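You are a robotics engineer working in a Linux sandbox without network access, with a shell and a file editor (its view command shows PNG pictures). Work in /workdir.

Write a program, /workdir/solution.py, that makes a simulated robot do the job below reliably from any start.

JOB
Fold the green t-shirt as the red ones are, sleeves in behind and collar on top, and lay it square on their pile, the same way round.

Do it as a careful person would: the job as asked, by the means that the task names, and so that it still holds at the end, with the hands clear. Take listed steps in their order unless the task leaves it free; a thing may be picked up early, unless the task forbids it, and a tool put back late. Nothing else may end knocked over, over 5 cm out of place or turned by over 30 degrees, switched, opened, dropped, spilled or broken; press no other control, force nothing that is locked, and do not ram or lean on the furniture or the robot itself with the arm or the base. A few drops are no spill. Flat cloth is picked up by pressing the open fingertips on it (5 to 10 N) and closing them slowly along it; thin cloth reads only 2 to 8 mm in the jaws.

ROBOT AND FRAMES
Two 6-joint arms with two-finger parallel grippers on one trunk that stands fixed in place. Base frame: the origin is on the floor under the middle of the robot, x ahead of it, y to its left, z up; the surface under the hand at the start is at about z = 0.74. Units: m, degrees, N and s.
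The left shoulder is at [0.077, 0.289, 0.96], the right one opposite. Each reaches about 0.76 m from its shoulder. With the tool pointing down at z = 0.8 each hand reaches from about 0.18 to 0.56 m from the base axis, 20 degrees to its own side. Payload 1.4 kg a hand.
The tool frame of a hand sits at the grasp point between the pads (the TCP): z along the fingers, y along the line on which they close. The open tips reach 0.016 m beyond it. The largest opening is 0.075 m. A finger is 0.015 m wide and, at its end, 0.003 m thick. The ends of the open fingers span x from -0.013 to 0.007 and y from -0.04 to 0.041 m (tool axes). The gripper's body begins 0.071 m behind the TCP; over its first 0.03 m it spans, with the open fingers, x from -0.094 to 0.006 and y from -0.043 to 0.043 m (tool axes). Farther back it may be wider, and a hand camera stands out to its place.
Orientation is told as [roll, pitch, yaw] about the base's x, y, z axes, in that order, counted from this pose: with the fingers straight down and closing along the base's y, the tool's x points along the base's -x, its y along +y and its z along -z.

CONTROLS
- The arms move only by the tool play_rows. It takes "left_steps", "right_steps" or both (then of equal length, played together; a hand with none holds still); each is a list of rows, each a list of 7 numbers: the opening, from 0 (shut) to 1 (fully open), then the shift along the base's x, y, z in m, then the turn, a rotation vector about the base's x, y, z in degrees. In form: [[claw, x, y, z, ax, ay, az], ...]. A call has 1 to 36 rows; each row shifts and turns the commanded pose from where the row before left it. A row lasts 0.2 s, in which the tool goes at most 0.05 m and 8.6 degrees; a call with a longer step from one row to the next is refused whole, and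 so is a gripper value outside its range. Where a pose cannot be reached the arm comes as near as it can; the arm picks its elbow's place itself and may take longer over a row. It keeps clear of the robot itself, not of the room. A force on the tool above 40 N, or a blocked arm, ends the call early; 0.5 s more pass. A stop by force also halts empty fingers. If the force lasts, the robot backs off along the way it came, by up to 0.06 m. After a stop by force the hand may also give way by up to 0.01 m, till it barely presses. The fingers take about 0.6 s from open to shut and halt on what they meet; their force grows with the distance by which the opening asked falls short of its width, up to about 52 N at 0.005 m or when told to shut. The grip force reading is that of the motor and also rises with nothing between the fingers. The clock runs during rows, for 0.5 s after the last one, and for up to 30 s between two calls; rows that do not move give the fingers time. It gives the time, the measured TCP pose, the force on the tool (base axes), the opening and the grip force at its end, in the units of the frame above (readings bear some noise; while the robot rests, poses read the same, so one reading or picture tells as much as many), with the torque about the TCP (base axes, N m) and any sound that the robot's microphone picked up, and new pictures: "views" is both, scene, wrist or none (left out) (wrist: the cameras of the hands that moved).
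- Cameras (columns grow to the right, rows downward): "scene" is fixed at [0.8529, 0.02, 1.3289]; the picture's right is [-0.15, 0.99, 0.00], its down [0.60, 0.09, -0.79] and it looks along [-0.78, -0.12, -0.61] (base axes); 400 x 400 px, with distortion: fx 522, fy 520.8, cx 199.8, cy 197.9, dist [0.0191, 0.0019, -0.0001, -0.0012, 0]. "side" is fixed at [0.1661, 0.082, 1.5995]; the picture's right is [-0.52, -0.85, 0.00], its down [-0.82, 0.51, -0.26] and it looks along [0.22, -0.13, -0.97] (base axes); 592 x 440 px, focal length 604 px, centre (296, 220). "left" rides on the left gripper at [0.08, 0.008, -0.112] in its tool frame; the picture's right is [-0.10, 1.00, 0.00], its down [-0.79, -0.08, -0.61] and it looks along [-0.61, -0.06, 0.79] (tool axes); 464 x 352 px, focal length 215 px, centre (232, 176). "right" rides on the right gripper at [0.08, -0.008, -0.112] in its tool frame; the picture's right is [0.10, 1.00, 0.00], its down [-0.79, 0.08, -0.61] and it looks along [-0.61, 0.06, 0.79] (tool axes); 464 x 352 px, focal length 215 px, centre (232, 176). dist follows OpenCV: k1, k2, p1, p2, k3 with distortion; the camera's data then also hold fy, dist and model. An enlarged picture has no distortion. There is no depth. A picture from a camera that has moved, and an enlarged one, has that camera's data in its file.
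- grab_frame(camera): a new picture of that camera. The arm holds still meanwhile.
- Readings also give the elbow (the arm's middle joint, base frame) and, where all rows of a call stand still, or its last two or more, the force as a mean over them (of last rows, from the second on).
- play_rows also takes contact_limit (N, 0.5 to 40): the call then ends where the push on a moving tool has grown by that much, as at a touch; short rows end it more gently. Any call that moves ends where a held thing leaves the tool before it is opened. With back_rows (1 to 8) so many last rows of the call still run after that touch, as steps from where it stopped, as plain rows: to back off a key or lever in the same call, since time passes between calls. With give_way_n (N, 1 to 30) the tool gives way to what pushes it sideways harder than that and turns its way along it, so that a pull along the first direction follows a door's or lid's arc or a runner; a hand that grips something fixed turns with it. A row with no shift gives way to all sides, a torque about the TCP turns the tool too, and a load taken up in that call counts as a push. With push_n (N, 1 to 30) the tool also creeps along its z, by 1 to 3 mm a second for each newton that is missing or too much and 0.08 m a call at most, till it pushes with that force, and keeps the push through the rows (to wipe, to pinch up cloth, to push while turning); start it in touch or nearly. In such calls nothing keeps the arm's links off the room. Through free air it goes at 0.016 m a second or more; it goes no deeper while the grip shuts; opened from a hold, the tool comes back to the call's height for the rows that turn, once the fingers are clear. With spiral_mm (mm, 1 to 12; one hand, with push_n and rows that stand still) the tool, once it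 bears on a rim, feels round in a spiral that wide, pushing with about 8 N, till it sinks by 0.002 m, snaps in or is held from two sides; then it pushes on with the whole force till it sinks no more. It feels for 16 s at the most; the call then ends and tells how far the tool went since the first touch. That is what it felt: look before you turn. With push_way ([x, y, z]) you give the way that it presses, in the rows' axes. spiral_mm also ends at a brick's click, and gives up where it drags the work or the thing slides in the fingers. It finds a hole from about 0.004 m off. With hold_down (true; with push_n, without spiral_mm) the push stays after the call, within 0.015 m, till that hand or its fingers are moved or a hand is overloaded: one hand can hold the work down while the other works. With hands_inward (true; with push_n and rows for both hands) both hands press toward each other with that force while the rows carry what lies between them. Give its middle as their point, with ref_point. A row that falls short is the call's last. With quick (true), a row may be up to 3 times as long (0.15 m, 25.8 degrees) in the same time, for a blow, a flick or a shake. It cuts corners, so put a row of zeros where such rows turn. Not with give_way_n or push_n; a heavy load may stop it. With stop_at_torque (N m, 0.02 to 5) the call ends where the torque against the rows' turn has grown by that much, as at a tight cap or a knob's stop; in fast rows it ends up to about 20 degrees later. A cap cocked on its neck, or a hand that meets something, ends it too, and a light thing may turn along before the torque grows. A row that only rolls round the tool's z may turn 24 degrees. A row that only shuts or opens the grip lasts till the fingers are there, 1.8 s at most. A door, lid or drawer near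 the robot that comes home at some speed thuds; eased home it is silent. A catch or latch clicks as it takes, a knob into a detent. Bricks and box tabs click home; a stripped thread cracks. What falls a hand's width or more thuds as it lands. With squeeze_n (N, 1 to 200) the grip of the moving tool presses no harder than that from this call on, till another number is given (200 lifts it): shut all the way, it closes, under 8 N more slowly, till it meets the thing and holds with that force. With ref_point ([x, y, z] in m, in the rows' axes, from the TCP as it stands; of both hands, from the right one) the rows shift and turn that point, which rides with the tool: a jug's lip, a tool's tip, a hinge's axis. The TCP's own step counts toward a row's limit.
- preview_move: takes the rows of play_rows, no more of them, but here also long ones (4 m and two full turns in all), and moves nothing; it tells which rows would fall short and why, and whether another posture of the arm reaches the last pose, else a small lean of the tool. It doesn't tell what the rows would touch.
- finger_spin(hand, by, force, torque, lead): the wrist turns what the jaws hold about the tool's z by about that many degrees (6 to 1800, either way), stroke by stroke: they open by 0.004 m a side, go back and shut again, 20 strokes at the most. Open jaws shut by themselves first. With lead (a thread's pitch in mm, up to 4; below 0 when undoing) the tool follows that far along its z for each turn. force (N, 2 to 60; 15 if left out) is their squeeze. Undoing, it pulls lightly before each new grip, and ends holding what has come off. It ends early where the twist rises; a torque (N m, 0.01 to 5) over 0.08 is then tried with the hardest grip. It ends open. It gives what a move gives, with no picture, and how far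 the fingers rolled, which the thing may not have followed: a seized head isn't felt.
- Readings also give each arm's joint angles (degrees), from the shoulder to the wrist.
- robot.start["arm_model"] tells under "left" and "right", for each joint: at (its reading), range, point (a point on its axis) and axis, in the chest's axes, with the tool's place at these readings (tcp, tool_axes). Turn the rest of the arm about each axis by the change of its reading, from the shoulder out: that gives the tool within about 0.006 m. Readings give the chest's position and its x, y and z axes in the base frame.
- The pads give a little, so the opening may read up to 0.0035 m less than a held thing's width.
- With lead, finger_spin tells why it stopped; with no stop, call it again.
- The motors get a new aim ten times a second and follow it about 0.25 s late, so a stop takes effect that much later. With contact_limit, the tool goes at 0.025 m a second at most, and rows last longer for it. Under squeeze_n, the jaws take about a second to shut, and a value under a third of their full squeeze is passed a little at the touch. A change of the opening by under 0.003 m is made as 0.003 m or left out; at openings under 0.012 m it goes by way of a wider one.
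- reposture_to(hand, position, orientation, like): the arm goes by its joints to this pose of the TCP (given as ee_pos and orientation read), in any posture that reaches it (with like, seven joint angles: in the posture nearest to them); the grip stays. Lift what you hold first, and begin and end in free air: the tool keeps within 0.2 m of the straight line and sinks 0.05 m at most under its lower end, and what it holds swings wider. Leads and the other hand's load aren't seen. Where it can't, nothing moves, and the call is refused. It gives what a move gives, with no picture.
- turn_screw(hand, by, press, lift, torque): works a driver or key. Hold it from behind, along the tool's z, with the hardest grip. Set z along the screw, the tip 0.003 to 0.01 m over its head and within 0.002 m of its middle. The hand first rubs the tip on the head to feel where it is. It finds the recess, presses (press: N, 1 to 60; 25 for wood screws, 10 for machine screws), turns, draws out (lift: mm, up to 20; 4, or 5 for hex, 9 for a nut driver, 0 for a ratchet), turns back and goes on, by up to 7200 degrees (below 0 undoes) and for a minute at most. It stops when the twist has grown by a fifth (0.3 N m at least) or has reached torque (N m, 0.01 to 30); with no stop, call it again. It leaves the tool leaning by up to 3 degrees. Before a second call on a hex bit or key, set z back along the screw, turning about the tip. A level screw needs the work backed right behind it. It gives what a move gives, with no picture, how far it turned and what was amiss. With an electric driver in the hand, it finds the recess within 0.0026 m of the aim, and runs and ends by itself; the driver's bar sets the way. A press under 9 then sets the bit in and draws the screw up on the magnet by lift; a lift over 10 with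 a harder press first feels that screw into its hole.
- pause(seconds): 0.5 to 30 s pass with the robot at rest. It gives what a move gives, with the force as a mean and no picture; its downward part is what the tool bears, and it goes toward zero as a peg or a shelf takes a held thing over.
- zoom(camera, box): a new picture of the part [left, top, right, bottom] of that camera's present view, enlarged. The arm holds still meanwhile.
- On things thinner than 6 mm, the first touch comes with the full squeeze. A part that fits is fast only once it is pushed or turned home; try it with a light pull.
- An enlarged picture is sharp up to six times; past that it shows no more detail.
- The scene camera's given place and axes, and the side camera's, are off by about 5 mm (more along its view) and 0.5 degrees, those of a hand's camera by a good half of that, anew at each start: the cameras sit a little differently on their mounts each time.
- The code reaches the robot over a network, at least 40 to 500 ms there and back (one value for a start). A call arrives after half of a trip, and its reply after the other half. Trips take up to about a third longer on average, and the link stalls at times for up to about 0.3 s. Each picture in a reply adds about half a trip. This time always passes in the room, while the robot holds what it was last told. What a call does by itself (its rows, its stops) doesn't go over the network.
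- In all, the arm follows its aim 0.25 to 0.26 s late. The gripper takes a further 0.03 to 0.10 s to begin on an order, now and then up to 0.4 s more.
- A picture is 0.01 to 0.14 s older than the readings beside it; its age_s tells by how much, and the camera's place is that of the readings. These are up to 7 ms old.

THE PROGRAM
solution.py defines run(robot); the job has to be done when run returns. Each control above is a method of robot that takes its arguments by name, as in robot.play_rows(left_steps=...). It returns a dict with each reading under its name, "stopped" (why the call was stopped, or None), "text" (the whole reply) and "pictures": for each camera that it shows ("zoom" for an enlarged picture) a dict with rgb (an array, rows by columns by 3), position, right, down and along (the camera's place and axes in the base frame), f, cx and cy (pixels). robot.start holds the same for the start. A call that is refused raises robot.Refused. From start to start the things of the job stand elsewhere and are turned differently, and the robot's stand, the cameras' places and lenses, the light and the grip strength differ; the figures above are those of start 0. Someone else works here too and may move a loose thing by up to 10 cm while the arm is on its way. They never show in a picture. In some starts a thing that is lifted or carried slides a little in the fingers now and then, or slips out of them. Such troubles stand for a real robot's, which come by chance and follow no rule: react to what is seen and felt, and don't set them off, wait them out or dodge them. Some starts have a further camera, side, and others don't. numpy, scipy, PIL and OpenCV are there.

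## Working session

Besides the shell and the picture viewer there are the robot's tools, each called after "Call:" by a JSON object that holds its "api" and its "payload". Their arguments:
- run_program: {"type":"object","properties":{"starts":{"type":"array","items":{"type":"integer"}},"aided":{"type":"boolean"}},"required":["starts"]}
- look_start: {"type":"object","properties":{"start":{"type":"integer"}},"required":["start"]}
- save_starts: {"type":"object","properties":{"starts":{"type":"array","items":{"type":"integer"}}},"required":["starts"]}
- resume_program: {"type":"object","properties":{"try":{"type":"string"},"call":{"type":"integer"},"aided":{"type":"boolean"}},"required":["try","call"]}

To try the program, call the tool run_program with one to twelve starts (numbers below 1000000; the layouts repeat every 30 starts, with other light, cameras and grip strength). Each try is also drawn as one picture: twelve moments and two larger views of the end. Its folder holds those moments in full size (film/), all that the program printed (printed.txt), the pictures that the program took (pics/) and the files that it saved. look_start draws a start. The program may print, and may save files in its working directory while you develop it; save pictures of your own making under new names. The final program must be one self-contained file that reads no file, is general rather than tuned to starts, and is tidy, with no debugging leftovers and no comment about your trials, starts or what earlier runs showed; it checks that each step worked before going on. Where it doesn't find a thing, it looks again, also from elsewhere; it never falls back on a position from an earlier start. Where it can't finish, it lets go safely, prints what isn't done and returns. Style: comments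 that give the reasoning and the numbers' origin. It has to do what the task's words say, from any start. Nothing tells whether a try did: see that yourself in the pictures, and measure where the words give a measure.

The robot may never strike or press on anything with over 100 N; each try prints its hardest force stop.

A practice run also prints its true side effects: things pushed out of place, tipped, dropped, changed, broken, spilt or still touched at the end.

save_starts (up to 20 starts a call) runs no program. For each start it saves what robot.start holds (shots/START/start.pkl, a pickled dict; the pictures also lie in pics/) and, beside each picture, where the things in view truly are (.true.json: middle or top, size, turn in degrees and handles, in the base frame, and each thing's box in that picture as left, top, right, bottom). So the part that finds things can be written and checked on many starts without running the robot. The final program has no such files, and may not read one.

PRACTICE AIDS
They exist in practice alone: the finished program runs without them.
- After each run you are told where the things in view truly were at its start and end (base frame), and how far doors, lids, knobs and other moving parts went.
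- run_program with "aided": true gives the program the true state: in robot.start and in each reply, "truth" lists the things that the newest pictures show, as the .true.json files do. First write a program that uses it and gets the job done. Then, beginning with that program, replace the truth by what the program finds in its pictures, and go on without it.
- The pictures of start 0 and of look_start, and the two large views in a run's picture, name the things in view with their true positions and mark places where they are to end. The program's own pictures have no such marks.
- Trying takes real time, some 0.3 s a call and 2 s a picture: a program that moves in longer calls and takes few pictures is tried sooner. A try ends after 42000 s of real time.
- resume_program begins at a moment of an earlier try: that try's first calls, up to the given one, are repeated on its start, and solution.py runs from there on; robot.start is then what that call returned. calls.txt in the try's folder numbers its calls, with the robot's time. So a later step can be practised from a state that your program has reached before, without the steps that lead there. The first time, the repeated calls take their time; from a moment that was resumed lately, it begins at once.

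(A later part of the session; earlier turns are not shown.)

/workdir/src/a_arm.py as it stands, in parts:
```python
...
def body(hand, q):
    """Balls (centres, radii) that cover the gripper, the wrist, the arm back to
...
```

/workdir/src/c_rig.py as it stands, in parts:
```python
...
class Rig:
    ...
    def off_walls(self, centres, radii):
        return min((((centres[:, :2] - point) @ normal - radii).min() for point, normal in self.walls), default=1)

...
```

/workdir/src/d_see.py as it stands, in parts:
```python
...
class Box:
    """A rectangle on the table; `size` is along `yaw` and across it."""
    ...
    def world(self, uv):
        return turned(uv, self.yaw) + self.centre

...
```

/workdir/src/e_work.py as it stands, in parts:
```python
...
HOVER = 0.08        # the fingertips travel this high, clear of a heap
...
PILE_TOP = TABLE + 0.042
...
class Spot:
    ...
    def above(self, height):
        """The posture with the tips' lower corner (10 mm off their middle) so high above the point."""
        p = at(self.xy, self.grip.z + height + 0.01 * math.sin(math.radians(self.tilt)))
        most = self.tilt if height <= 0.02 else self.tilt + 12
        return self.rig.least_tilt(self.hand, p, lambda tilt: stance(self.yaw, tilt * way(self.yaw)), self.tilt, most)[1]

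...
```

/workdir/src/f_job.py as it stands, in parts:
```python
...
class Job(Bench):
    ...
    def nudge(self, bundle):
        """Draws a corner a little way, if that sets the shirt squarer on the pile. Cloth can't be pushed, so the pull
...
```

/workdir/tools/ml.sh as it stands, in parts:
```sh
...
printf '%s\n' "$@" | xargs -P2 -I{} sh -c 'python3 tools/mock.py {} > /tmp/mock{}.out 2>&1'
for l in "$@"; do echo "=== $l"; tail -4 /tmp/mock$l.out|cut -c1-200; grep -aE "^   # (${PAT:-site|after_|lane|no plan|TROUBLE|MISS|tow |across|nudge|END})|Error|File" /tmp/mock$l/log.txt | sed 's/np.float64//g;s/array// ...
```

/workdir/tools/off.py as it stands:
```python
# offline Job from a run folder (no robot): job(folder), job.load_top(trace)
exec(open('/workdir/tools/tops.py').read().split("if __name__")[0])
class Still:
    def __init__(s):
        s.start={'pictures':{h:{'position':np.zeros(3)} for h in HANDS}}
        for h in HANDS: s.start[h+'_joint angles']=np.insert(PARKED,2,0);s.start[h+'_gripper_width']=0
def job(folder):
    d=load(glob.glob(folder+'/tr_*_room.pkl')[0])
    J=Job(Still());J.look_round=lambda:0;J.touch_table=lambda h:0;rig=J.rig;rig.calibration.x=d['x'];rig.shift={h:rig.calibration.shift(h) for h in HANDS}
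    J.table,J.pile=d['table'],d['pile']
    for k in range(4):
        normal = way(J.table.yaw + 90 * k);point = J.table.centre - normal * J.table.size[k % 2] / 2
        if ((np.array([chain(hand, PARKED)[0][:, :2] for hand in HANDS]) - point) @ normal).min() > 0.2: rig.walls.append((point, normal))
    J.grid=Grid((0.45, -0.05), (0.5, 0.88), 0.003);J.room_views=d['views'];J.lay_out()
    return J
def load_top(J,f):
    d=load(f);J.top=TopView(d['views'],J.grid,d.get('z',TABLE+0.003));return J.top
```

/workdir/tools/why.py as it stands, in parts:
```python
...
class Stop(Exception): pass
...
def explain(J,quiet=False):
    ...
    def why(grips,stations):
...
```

```bash
cd /workdir; for r in 030_start207 032_start267 032_start272 030_start242 030_start212 030_start186 030_start191 032_start346 032_start256 032_start406; do echo "== $r"; awk '/after_strip/{b=""} {b=b"\n"$0} /after_half/{print b; exit}' runs/$r/log.txt | grep -aE "no plan|folded|pinched|# box|   T" | sed 's/np.float64//g;s/array//g;s/^   # //' | cut -c1-230 | tail -7; done
```

```text
== 030_start207
no plan {'left': ([ 0.441, -0.264]), 'right': ([ 0.302, -0.278])}
   T {'own_corners': [[0.32, 0.107, 0.747], [0.402, 0.124, 0.756], [0.327, -0.21, 0.759], [0.426, -0.2, 0.745]], 'neck': [0.385, -0.295, 0.742], 'top_z': 0.776}
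pinched {'left': (([ 0.303, -0.297,  0.749]), ([ 0.298, -0.296]), -100, 44.0, 0.0028), 'right': (([ 0.439, -0.277,  0.742]), ([ 0.445, -0.276]), 80, 30.0, 0.0022)}
   T {'own_corners': [[0.327, 0.12, 0.747], [0.412, 0.123, 0.757], [0.34, -0.038, 0.76], [0.355, 0.055, 0.774]], 'neck': [0.339, 0.066, 0.776], 'top_z': 0.812}
folded {'left': (([0.259, 0.072, 0.786]), ([0.259, 0.091, 0.785]), 0.0028), 'right': (([0.398, 0.088, 0.785]), ([0.399, 0.101, 0.785]), 0.0015)}
   T {'own_corners': [[0.327, 0.12, 0.747], [0.412, 0.123, 0.757], [0.34, -0.038, 0.76], [0.355, 0.054, 0.774]], 'neck': [0.339, 0.066, 0.776], 'top_z': 0.812}
   T {'own_corners': [[0.327, 0.12, 0.747], [0.411, 0.123, 0.757], [0.341, -0.039, 0.759], [0.36, 0.062, 0.77]], 'neck': [0.346, 0.088, 0.774], 'top_z': 0.81}
== 032_start267
box [ 0.356 -0.084] -86.6 [0.418 0.185] out 0.008 in 0.014 creases 1.8
no plan {'left': ([ 0.289, -0.285]), 'right': ([ 0.444, -0.266])}
   T {'own_corners': [[0.323, 0.122, 0.751], [0.403, 0.128, 0.76], [0.328, -0.207, 0.759], [0.407, -0.185, 0.75]], 'neck': [0.37, -0.294, 0.743], 'top_z': 0.769}
pinched {'left': (([ 0.293, -0.288,  0.748]), ([ 0.289, -0.287]), -87, 36.0, 0.0028), 'right': (([ 0.436, -0.27 ,  0.744]), ([ 0.444, -0.27 ]), 93, 36.0, 0.0016)}
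   T {'own_corners': [[0.338, 0.141, 0.749], [0.408, 0.127, 0.759], [0.336, -0.022, 0.76], [0.359, 0.046, 0.748]], 'neck': [0.33, 0.062, 0.782], 'top_z': 0.805}
folded {'left': (([0.261, 0.081, 0.791]), ([0.255, 0.087, 0.785]), 0.0028), 'right': (([0.404, 0.078, 0.785]), ([0.411, 0.087, 0.785]), 0.0016)}
   T {'own_corners': [[0.338, 0.141, 0.749], [0.408, 0.127, 0.759], [0.337, -0.023, 0.759], [0.36, 0.045, 0.747]], 'neck': [0.342, 0.074, 0.767], 'top_z': 0.803}
== 032_start272
no plan {'left': ([ 0.329, -0.282]), 'right': ([ 0.47 , -0.284])}
   T {'own_corners': [[0.35, 0.126, 0.75], [0.431, 0.122, 0.761], [0.33, -0.202, 0.757], [0.454, -0.185, 0.746]], 'neck': [0.408, -0.296, 0.742], 'top_z': 0.77}
pinched {'left': (([ 0.334, -0.285,  0.749]), ([ 0.327, -0.286]), -73, 40.0, 0.0029), 'right': (([ 0.463, -0.289,  0.745]), ([ 0.47, -0.29]), 77, 36.0, 0.0018)}
   T {'own_corners': [[0.358, 0.148, 0.749], [0.445, 0.131, 0.757], [0.342, 0.035, 0.746], [0.42, 0.051, 0.759]], 'neck': [0.375, 0.082, 0.776], 'top_z': 0.8}
folded {'left': (([0.311, 0.089, 0.787]), ([0.307, 0.094, 0.785]), 0.0028), 'right': (([0.443, 0.096, 0.786]), ([0.447, 0.103, 0.785]), 0.0018)}
   T {'own_corners': [[0.358, 0.148, 0.749], [0.445, 0.131, 0.757], [0.342, 0.035, 0.746], [0.42, 0.051, 0.759]], 'neck': [0.375, 0.082, 0.776], 'top_z': 0.8}
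   T {'own_corners': [[0.358, 0.148, 0.75], [0.445, 0.13, 0.756], [0.342, 0.035, 0.746], [0.421, 0.05, 0.759]], 'neck': [0.381, 0.096, 0.771], 'top_z': 0.8}
== 030_start242
pinched {'left': (([ 0.342, -0.288,  0.748]), ([ 0.336, -0.289]), -72, 41.0, 0.0029), 'right': (([ 0.477, -0.286,  0.745]), ([ 0.482, -0.285]), 78, 36.0, 0.0024)}
   T {'own_corners': [[0.365, 0.118, 0.753], [0.452, 0.131, 0.757], [0.367, 0.008, 0.746], [0.422, 0.067, 0.76]], 'neck': [0.39, 0.09, 0.779], 'top_z': 0.802}
folded {'left': (([0.316, 0.086, 0.789]), ([0.306, 0.097, 0.785]), 0.0029), 'right': (([0.446, 0.112, 0.785]), ([0.451, 0.116, 0.785]), 0.0021)}
   T {'own_corners': [[0.365, 0.118, 0.753], [0.452, 0.131, 0.757], [0.367, 0.008, 0.746], [0.422, 0.067, 0.76]], 'neck': [0.39, 0.091, 0.779], 'top_z': 0.802}
   T {'own_corners': [[0.365, 0.118, 0.753], [0.452, 0.131, 0.757], [0.367, 0.008, 0.746], [0.422, 0.067, 0.76]], 'neck': [0.39, 0.091, 0.779], 'top_z': 0.802}
   T {'own_corners': [[0.365, 0.118, 0.753], [0.452, 0.131, 0.757], [0.367, 0.008, 0.746], [0.422, 0.067, 0.76]], 'neck': [0.39, 0.091, 0.779], 'top_z': 0.802}
   T {'own_corners': [[0.366, 0.117, 0.751], [0.451, 0.131, 0.756], [0.367, 0.007, 0.746], [0.424, 0.067, 0.76]], 'neck': [0.39, 0.106, 0.77], 'top_z': 0.799}
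== 030_start212
no plan {'left': ([ 0.328, -0.285]), 'right': ([ 0.475, -0.275])}
   T {'own_corners': [[0.377, 0.129, 0.749], [0.474, 0.107, 0.762], [0.387, -0.216, 0.763], [0.46, -0.192, 0.745]], 'neck': [0.397, -0.293, 0.742], 'top_z': 0.771}
pinched {'left': (([ 0.334, -0.289,  0.749]), ([ 0.326, -0.291]), -74, 41.0, 0.0025), 'right': (([ 0.469, -0.275,  0.744]), ([ 0.475, -0.277]), 76, 36.0, 0.0022)}
   T {'own_corners': [[0.379, 0.133, 0.748], [0.481, 0.108, 0.756], [0.399, 0.053, 0.748], [0.441, 0.074, 0.757]], 'neck': [0.372, 0.088, 0.778], 'top_z': 0.81}
folded {'left': (([0.32 , 0.101, 0.79 ]), ([0.313, 0.109, 0.785]), 0.0025), 'right': (([0.452, 0.097, 0.786]), ([0.46 , 0.102, 0.785]), 0.0022)}
   T {'own_corners': [[0.379, 0.133, 0.747], [0.48, 0.107, 0.756], [0.399, 0.053, 0.747], [0.442, 0.073, 0.756]], 'neck': [0.373, 0.11, 0.78], 'top_z': 0.81}
   T {'own_corners': [[0.379, 0.133, 0.747], [0.48, 0.107, 0.756], [0.399, 0.053, 0.747], [0.442, 0.073, 0.756]], 'neck': [0.373, 0.11, 0.78], 'top_z': 0.811}
== 030_start186
box [ 0.358 -0.042] -87.5 [0.417 0.181] out 0.011 in 0.012 creases 6.7
   T {'own_corners': [[0.318, 0.169, 0.748], [0.406, 0.154, 0.758], [0.317, -0.164, 0.765], [0.42, -0.143, 0.746]], 'neck': [0.367, -0.249, 0.743], 'top_z': 0.773}
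pinched {'left': (([ 0.293, -0.244,  0.743]), ([ 0.286, -0.247]), -88, 30.0, 0.0056), 'right': (([ 0.43 , -0.239,  0.747]), ([ 0.436, -0.238]), 92, 30.0, 0.0025)}
   T {'own_corners': [[0.324, 0.181, 0.748], [0.403, 0.159, 0.753], [0.373, 0.085, 0.745], [0.387, 0.113, 0.759]], 'neck': [0.338, 0.123, 0.782], 'top_z': 0.806}
folded {'left': (([0.271, 0.133, 0.789]), ([0.262, 0.135, 0.785]), 0.0036), 'right': (([0.401, 0.13 , 0.786]), ([0.412, 0.137, 0.785]), 0.0023)}
   T {'own_corners': [[0.324, 0.181, 0.748], [0.403, 0.159, 0.753], [0.373, 0.085, 0.745], [0.387, 0.113, 0.759]], 'neck': [0.338, 0.123, 0.782], 'top_z': 0.806}
   T {'own_corners': [[0.324, 0.181, 0.744], [0.403, 0.16, 0.752], [0.373, 0.085, 0.745], [0.389, 0.113, 0.759]], 'neck': [0.336, 0.134, 0.782], 'top_z': 0.814}
== 030_start191
box [ 0.355 -0.004] -87.8 [0.421 0.183] out 0.01 in 0.011 creases 6.4
   T {'own_corners': [[0.315, 0.199, 0.749], [0.393, 0.209, 0.759], [0.328, -0.142, 0.757], [0.414, -0.111, 0.747]], 'neck': [0.374, -0.209, 0.743], 'top_z': 0.772}
pinched {'left': (([ 0.434, -0.203,  0.747]), ([ 0.44 , -0.204]), -88, 41.0, 0.0027), 'right': (([ 0.297, -0.206,  0.747]), ([ 0.286, -0.206]), 92, 30.0, 0.0025)}
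   T {'own_corners': [[0.314, 0.201, 0.749], [0.387, 0.209, 0.753], [0.346, 0.142, 0.744], [0.386, 0.155, 0.752]], 'neck': [0.345, 0.167, 0.777], 'top_z': 0.803}
folded {'left': (([0.406, 0.177, 0.786]), ([0.411, 0.179, 0.785]), 0.0026), 'right': (([0.265, 0.169, 0.788]), ([0.26 , 0.17 , 0.785]), 0.0023)}
   T {'own_corners': [[0.313, 0.201, 0.749], [0.386, 0.209, 0.753], [0.346, 0.142, 0.744], [0.386, 0.154, 0.753]], 'neck': [0.341, 0.163, 0.773], 'top_z': 0.8}
== 032_start346
pinched {'left': (([0.513, 0.057, 0.746]), ([0.516, 0.058]), -82, 36.0, 0.0026), 'right': (([0.379, 0.039, 0.749]), ([0.373, 0.036]), 98, 36.0, 0.0029)}
   T {'own_corners': [[0.334, 0.436, 0.747], [0.436, 0.447, 0.758], [0.368, 0.336, 0.747], [0.442, 0.403, 0.75]], 'neck': [0.395, 0.385, 0.771], 'top_z': 0.802}
folded {'left': (([0.454, 0.404, 0.786]), ([0.453, 0.406, 0.785]), 0.0024), 'right': (([0.316, 0.382, 0.79 ]), ([0.309, 0.386, 0.785]), 0.0026)}
   T {'own_corners': [[0.334, 0.436, 0.748], [0.436, 0.448, 0.757], [0.368, 0.336, 0.747], [0.442, 0.403, 0.75]], 'neck': [0.395, 0.385, 0.771], 'top_z': 0.801}
   T {'own_corners': [[0.334, 0.436, 0.748], [0.436, 0.448, 0.757], [0.368, 0.336, 0.747], [0.442, 0.403, 0.75]], 'neck': [0.395, 0.385, 0.771], 'top_z': 0.801}
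   T {'own_corners': [[0.333, 0.437, 0.747], [0.435, 0.446, 0.755], [0.368, 0.336, 0.747], [0.442, 0.402, 0.751]], 'neck': [0.391, 0.384, 0.77], 'top_z': 0.801}
   T {'own_corners': [[0.333, 0.437, 0.747], [0.435, 0.446, 0.755], [0.368, 0.336, 0.747], [0.442, 0.402, 0.751]], 'neck': [0.391, 0.384, 0.771], 'top_z': 0.801}
== 032_start256
   T {'own_corners': [[0.336, 0.442, 0.746], [0.435, 0.415, 0.751], [0.374, 0.36, 0.751], [0.411, 0.418, 0.758]], 'neck': [0.376, 0.397, 0.78], 'top_z': 0.805}
folded {'left': (([0.438, 0.422, 0.789]), ([0.44 , 0.426, 0.785]), 0.0029), 'right': (([0.296, 0.397, 0.794]), ([0.294, 0.401, 0.785]), 0.0024)}
   T {'own_corners': [[0.337, 0.442, 0.746], [0.435, 0.415, 0.751], [0.374, 0.36, 0.751], [0.411, 0.418, 0.758]], 'neck': [0.376, 0.397, 0.78], 'top_z': 0.804}
   T {'own_corners': [[0.337, 0.442, 0.746], [0.435, 0.415, 0.751], [0.374, 0.36, 0.751], [0.411, 0.418, 0.758]], 'neck': [0.376, 0.397, 0.779], 'top_z': 0.804}
   T {'own_corners': [[0.337, 0.442, 0.746], [0.435, 0.414, 0.752], [0.374, 0.36, 0.751], [0.41, 0.415, 0.76]], 'neck': [0.377, 0.401, 0.775], 'top_z': 0.807}
   T {'own_corners': [[0.337, 0.442, 0.747], [0.435, 0.414, 0.752], [0.374, 0.36, 0.751], [0.41, 0.415, 0.76]], 'neck': [0.378, 0.4, 0.774], 'top_z': 0.807}
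   T {'own_corners': [[0.337, 0.442, 0.746], [0.435, 0.414, 0.752], [0.374, 0.36, 0.751], [0.41, 0.415, 0.76]], 'neck': [0.377, 0.403, 0.775], 'top_z': 0.808}
== 032_start406
no plan {'left': ([0.369, 0.042]), 'right': ([0.51 , 0.069])}
no plan {'left': ([0.51 , 0.069]), 'right': ([0.369, 0.042])}
   T {'own_corners': [[0.337, 0.433, 0.754], [0.406, 0.448, 0.76], [0.383, 0.128, 0.765], [0.484, 0.139, 0.745]], 'neck': [0.456, 0.049, 0.743], 'top_z': 0.779}
pinched {'left': (([0.507, 0.068, 0.746]), ([0.512, 0.069]), -79, 36.0, 0.0024), 'right': (([0.374, 0.044, 0.748]), ([0.369, 0.04 ]), 101, 36.0, 0.0027)}
   T {'own_corners': [[0.337, 0.435, 0.753], [0.406, 0.452, 0.756], [0.352, 0.343, 0.746], [0.419, 0.413, 0.752]], 'neck': [0.378, 0.387, 0.772], 'top_z': 0.808}
folded {'left': (([0.428, 0.406, 0.788]), ([0.431, 0.411, 0.785]), 0.0024), 'right': (([0.296, 0.38 , 0.79 ]), ([0.29 , 0.383, 0.785]), 0.0027)}
   T {'own_corners': [[0.338, 0.435, 0.752], [0.405, 0.452, 0.752], [0.352, 0.343, 0.746], [0.42, 0.412, 0.753]], 'neck': [0.373, 0.389, 0.768], 'top_z': 0.804}
```

```bash
cd /workdir; ls runs/032_start267 runs/032_start267/film | head -80 | tr '\n' ' '; ls runs/032_start267/pics | tail -60 | head -10; cat runs/032_start267/printed.txt | head; python3 - <<'E'
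exec(open('/workdir/tools/why.py').read())
J=explain(job('runs/032_start267'));print(J.rig.walls,vars(J.table))
J.pile=Box([0.446,-0.722],0,(.208,.184));J.rig.block=J.pile,PILE_TOP;J.history=['pile']
b=Box(J.pile.world([-.01,-.007]),0,(.207,.19))
def halt(s): raise Stop(s)
J.pinch=halt
try: J.nudge(b)
except Stop as e:
    s=e.args[0]['right'];print(s.xy,s.yaw,s.tilt);q=s.above(HOVER);print(q,s.above(0));c,r=body('right',q);print(np.c_[c,r]);print(J.rig.off_walls(c,r))
E
```

```text
runs/032_start267: calls.txt film film.png log.txt pics printed.txt s_170_fold_scene.jpg s_171_fold_side.jpg s_172_fold_left.jpg s_173_fold_right.jpg s_199_fold_scene.jpg s_200_fold_side.jpg s_201_fold_left.jpg s_202_fold_right.jpg s_218_tow_side.jpg s_219_tow_right.jpg solution.py tr_079_room.pkl tr_092_after_start.pkl tr_095_hover.pkl tr_104_trail.pkl tr_107_hover.pkl tr_118_after_spread.pkl tr_123_hover.pkl tr_133_after_hem.pkl tr_138_hover.pkl tr_147_after_side.pkl tr_152_hover.pkl tr_163_after_over.pkl tr_168_hover.pkl tr_180_after_strip.pkl tr_185_hover.pkl tr_192_after_strip.pkl tr_197_hover.pkl tr_209_after_half.pkl tr_212_pile.pkl tr_215_hover.pkl tr_225_after_pile.pkl tr_225_pile.pkl tr_236_after_nudge.pkl tr_236_pile.pkl tr_239_hover.pkl tr_248_trail.pkl tr_251_hover.pkl tr_263_after_spread.pkl tr_266_hover.pkl tr_275_trail.pkl tr_278_hover.pkl tr_289_after_spread.pkl tr_294_hover.pkl tr_303_after_hem.pkl tr_308_hover.pkl tr_317_trail.pkl tr_320_hover.pkl tr_330_after_spread.pkl tr_335_hover.pkl tr_345_after_sleeves.pkl tr_350_hover.pkl tr_360_after_hem.pkl tr_365_hover.pkl  runs/032_start267/film: 00_0s.png 01_22s.png 02_56s.png 03_81s.png 04_105s.png 05_153s.png 06_196s.png 07_270s.png 08_318s.png 09_405s.png 10_559s.png 11_600s.png 355_left.json
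355_left.png
356_left.json
356_left.png
358_left.json
358_left.png
359_left.json
359_left.png
361_left.json
361_left.png
Not done: the green shirt isn't folded and on the pile.
[(array([ 0.636, -0.928]), array([0., 1.])), (array([ 1.036, -0.372]), array([-1.,  0.]))] {'centre': array([ 0.636, -0.372]), 'yaw': np.float64(0.0), 'size': array([0.8  , 1.112])}
[ 0.474 -0.646] 7.105427357601002e-15 14.0
[-43.549  59.842  33.913  67.742  77.224 -42.147] [-42.82   63.421  44.986  55.245  79.361 -41.833]
[[ 0.463 -0.669  0.887  0.02 ]
 [ 0.442 -0.631  0.936  0.018]
 [ 0.442 -0.701  0.94   0.018]
 [ 0.458 -0.661  1.014  0.054]
 [ 0.43  -0.618  0.978  0.02 ]
 [ 0.43  -0.708  0.984  0.02 ]
 [ 0.502 -0.616  1.013  0.011]
 [ 0.502 -0.706  1.018  0.011]
 [ 0.335 -0.664  0.975  0.025]
 [ 0.437 -0.658  1.066  0.06 ]
 [ 0.42  -0.642  1.136  0.06 ]
 [ 0.375 -0.599  1.125  0.06 ]
 [ 0.33  -0.557  1.115  0.06 ]
 [ 0.285 -0.514  1.104  0.06 ]
 [ 0.24  -0.471  1.093  0.06 ]
 [ 0.199 -0.432  1.059  0.06 ]
 [ 0.157 -0.392  1.026  0.06 ]
 [ 0.116 -0.353  0.993  0.06 ]
 [ 0.074 -0.314  0.96   0.06 ]
 [ 0.482 -0.701  1.087  0.028]]
0.19916100357887115
```

```bash
cd /workdir; ls; wc -l src/*; md5sum solution.py old/final_031.py
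```

```text
data
exp
old
pics
runs
shots
solution.py
src
start0
tools
v
   165 src/a_arm.py
   246 src/b_cal.py
   237 src/c_rig.py
   176 src/d_see.py
    97 src/d_shirt.py
   319 src/e_work.py
   819 src/f_job.py
  2059 total
9f47aaf3eeef4755c66cd53d83e51258  solution.py
f721949626a837607a235fa29e8213b7  old/final_031.py
```

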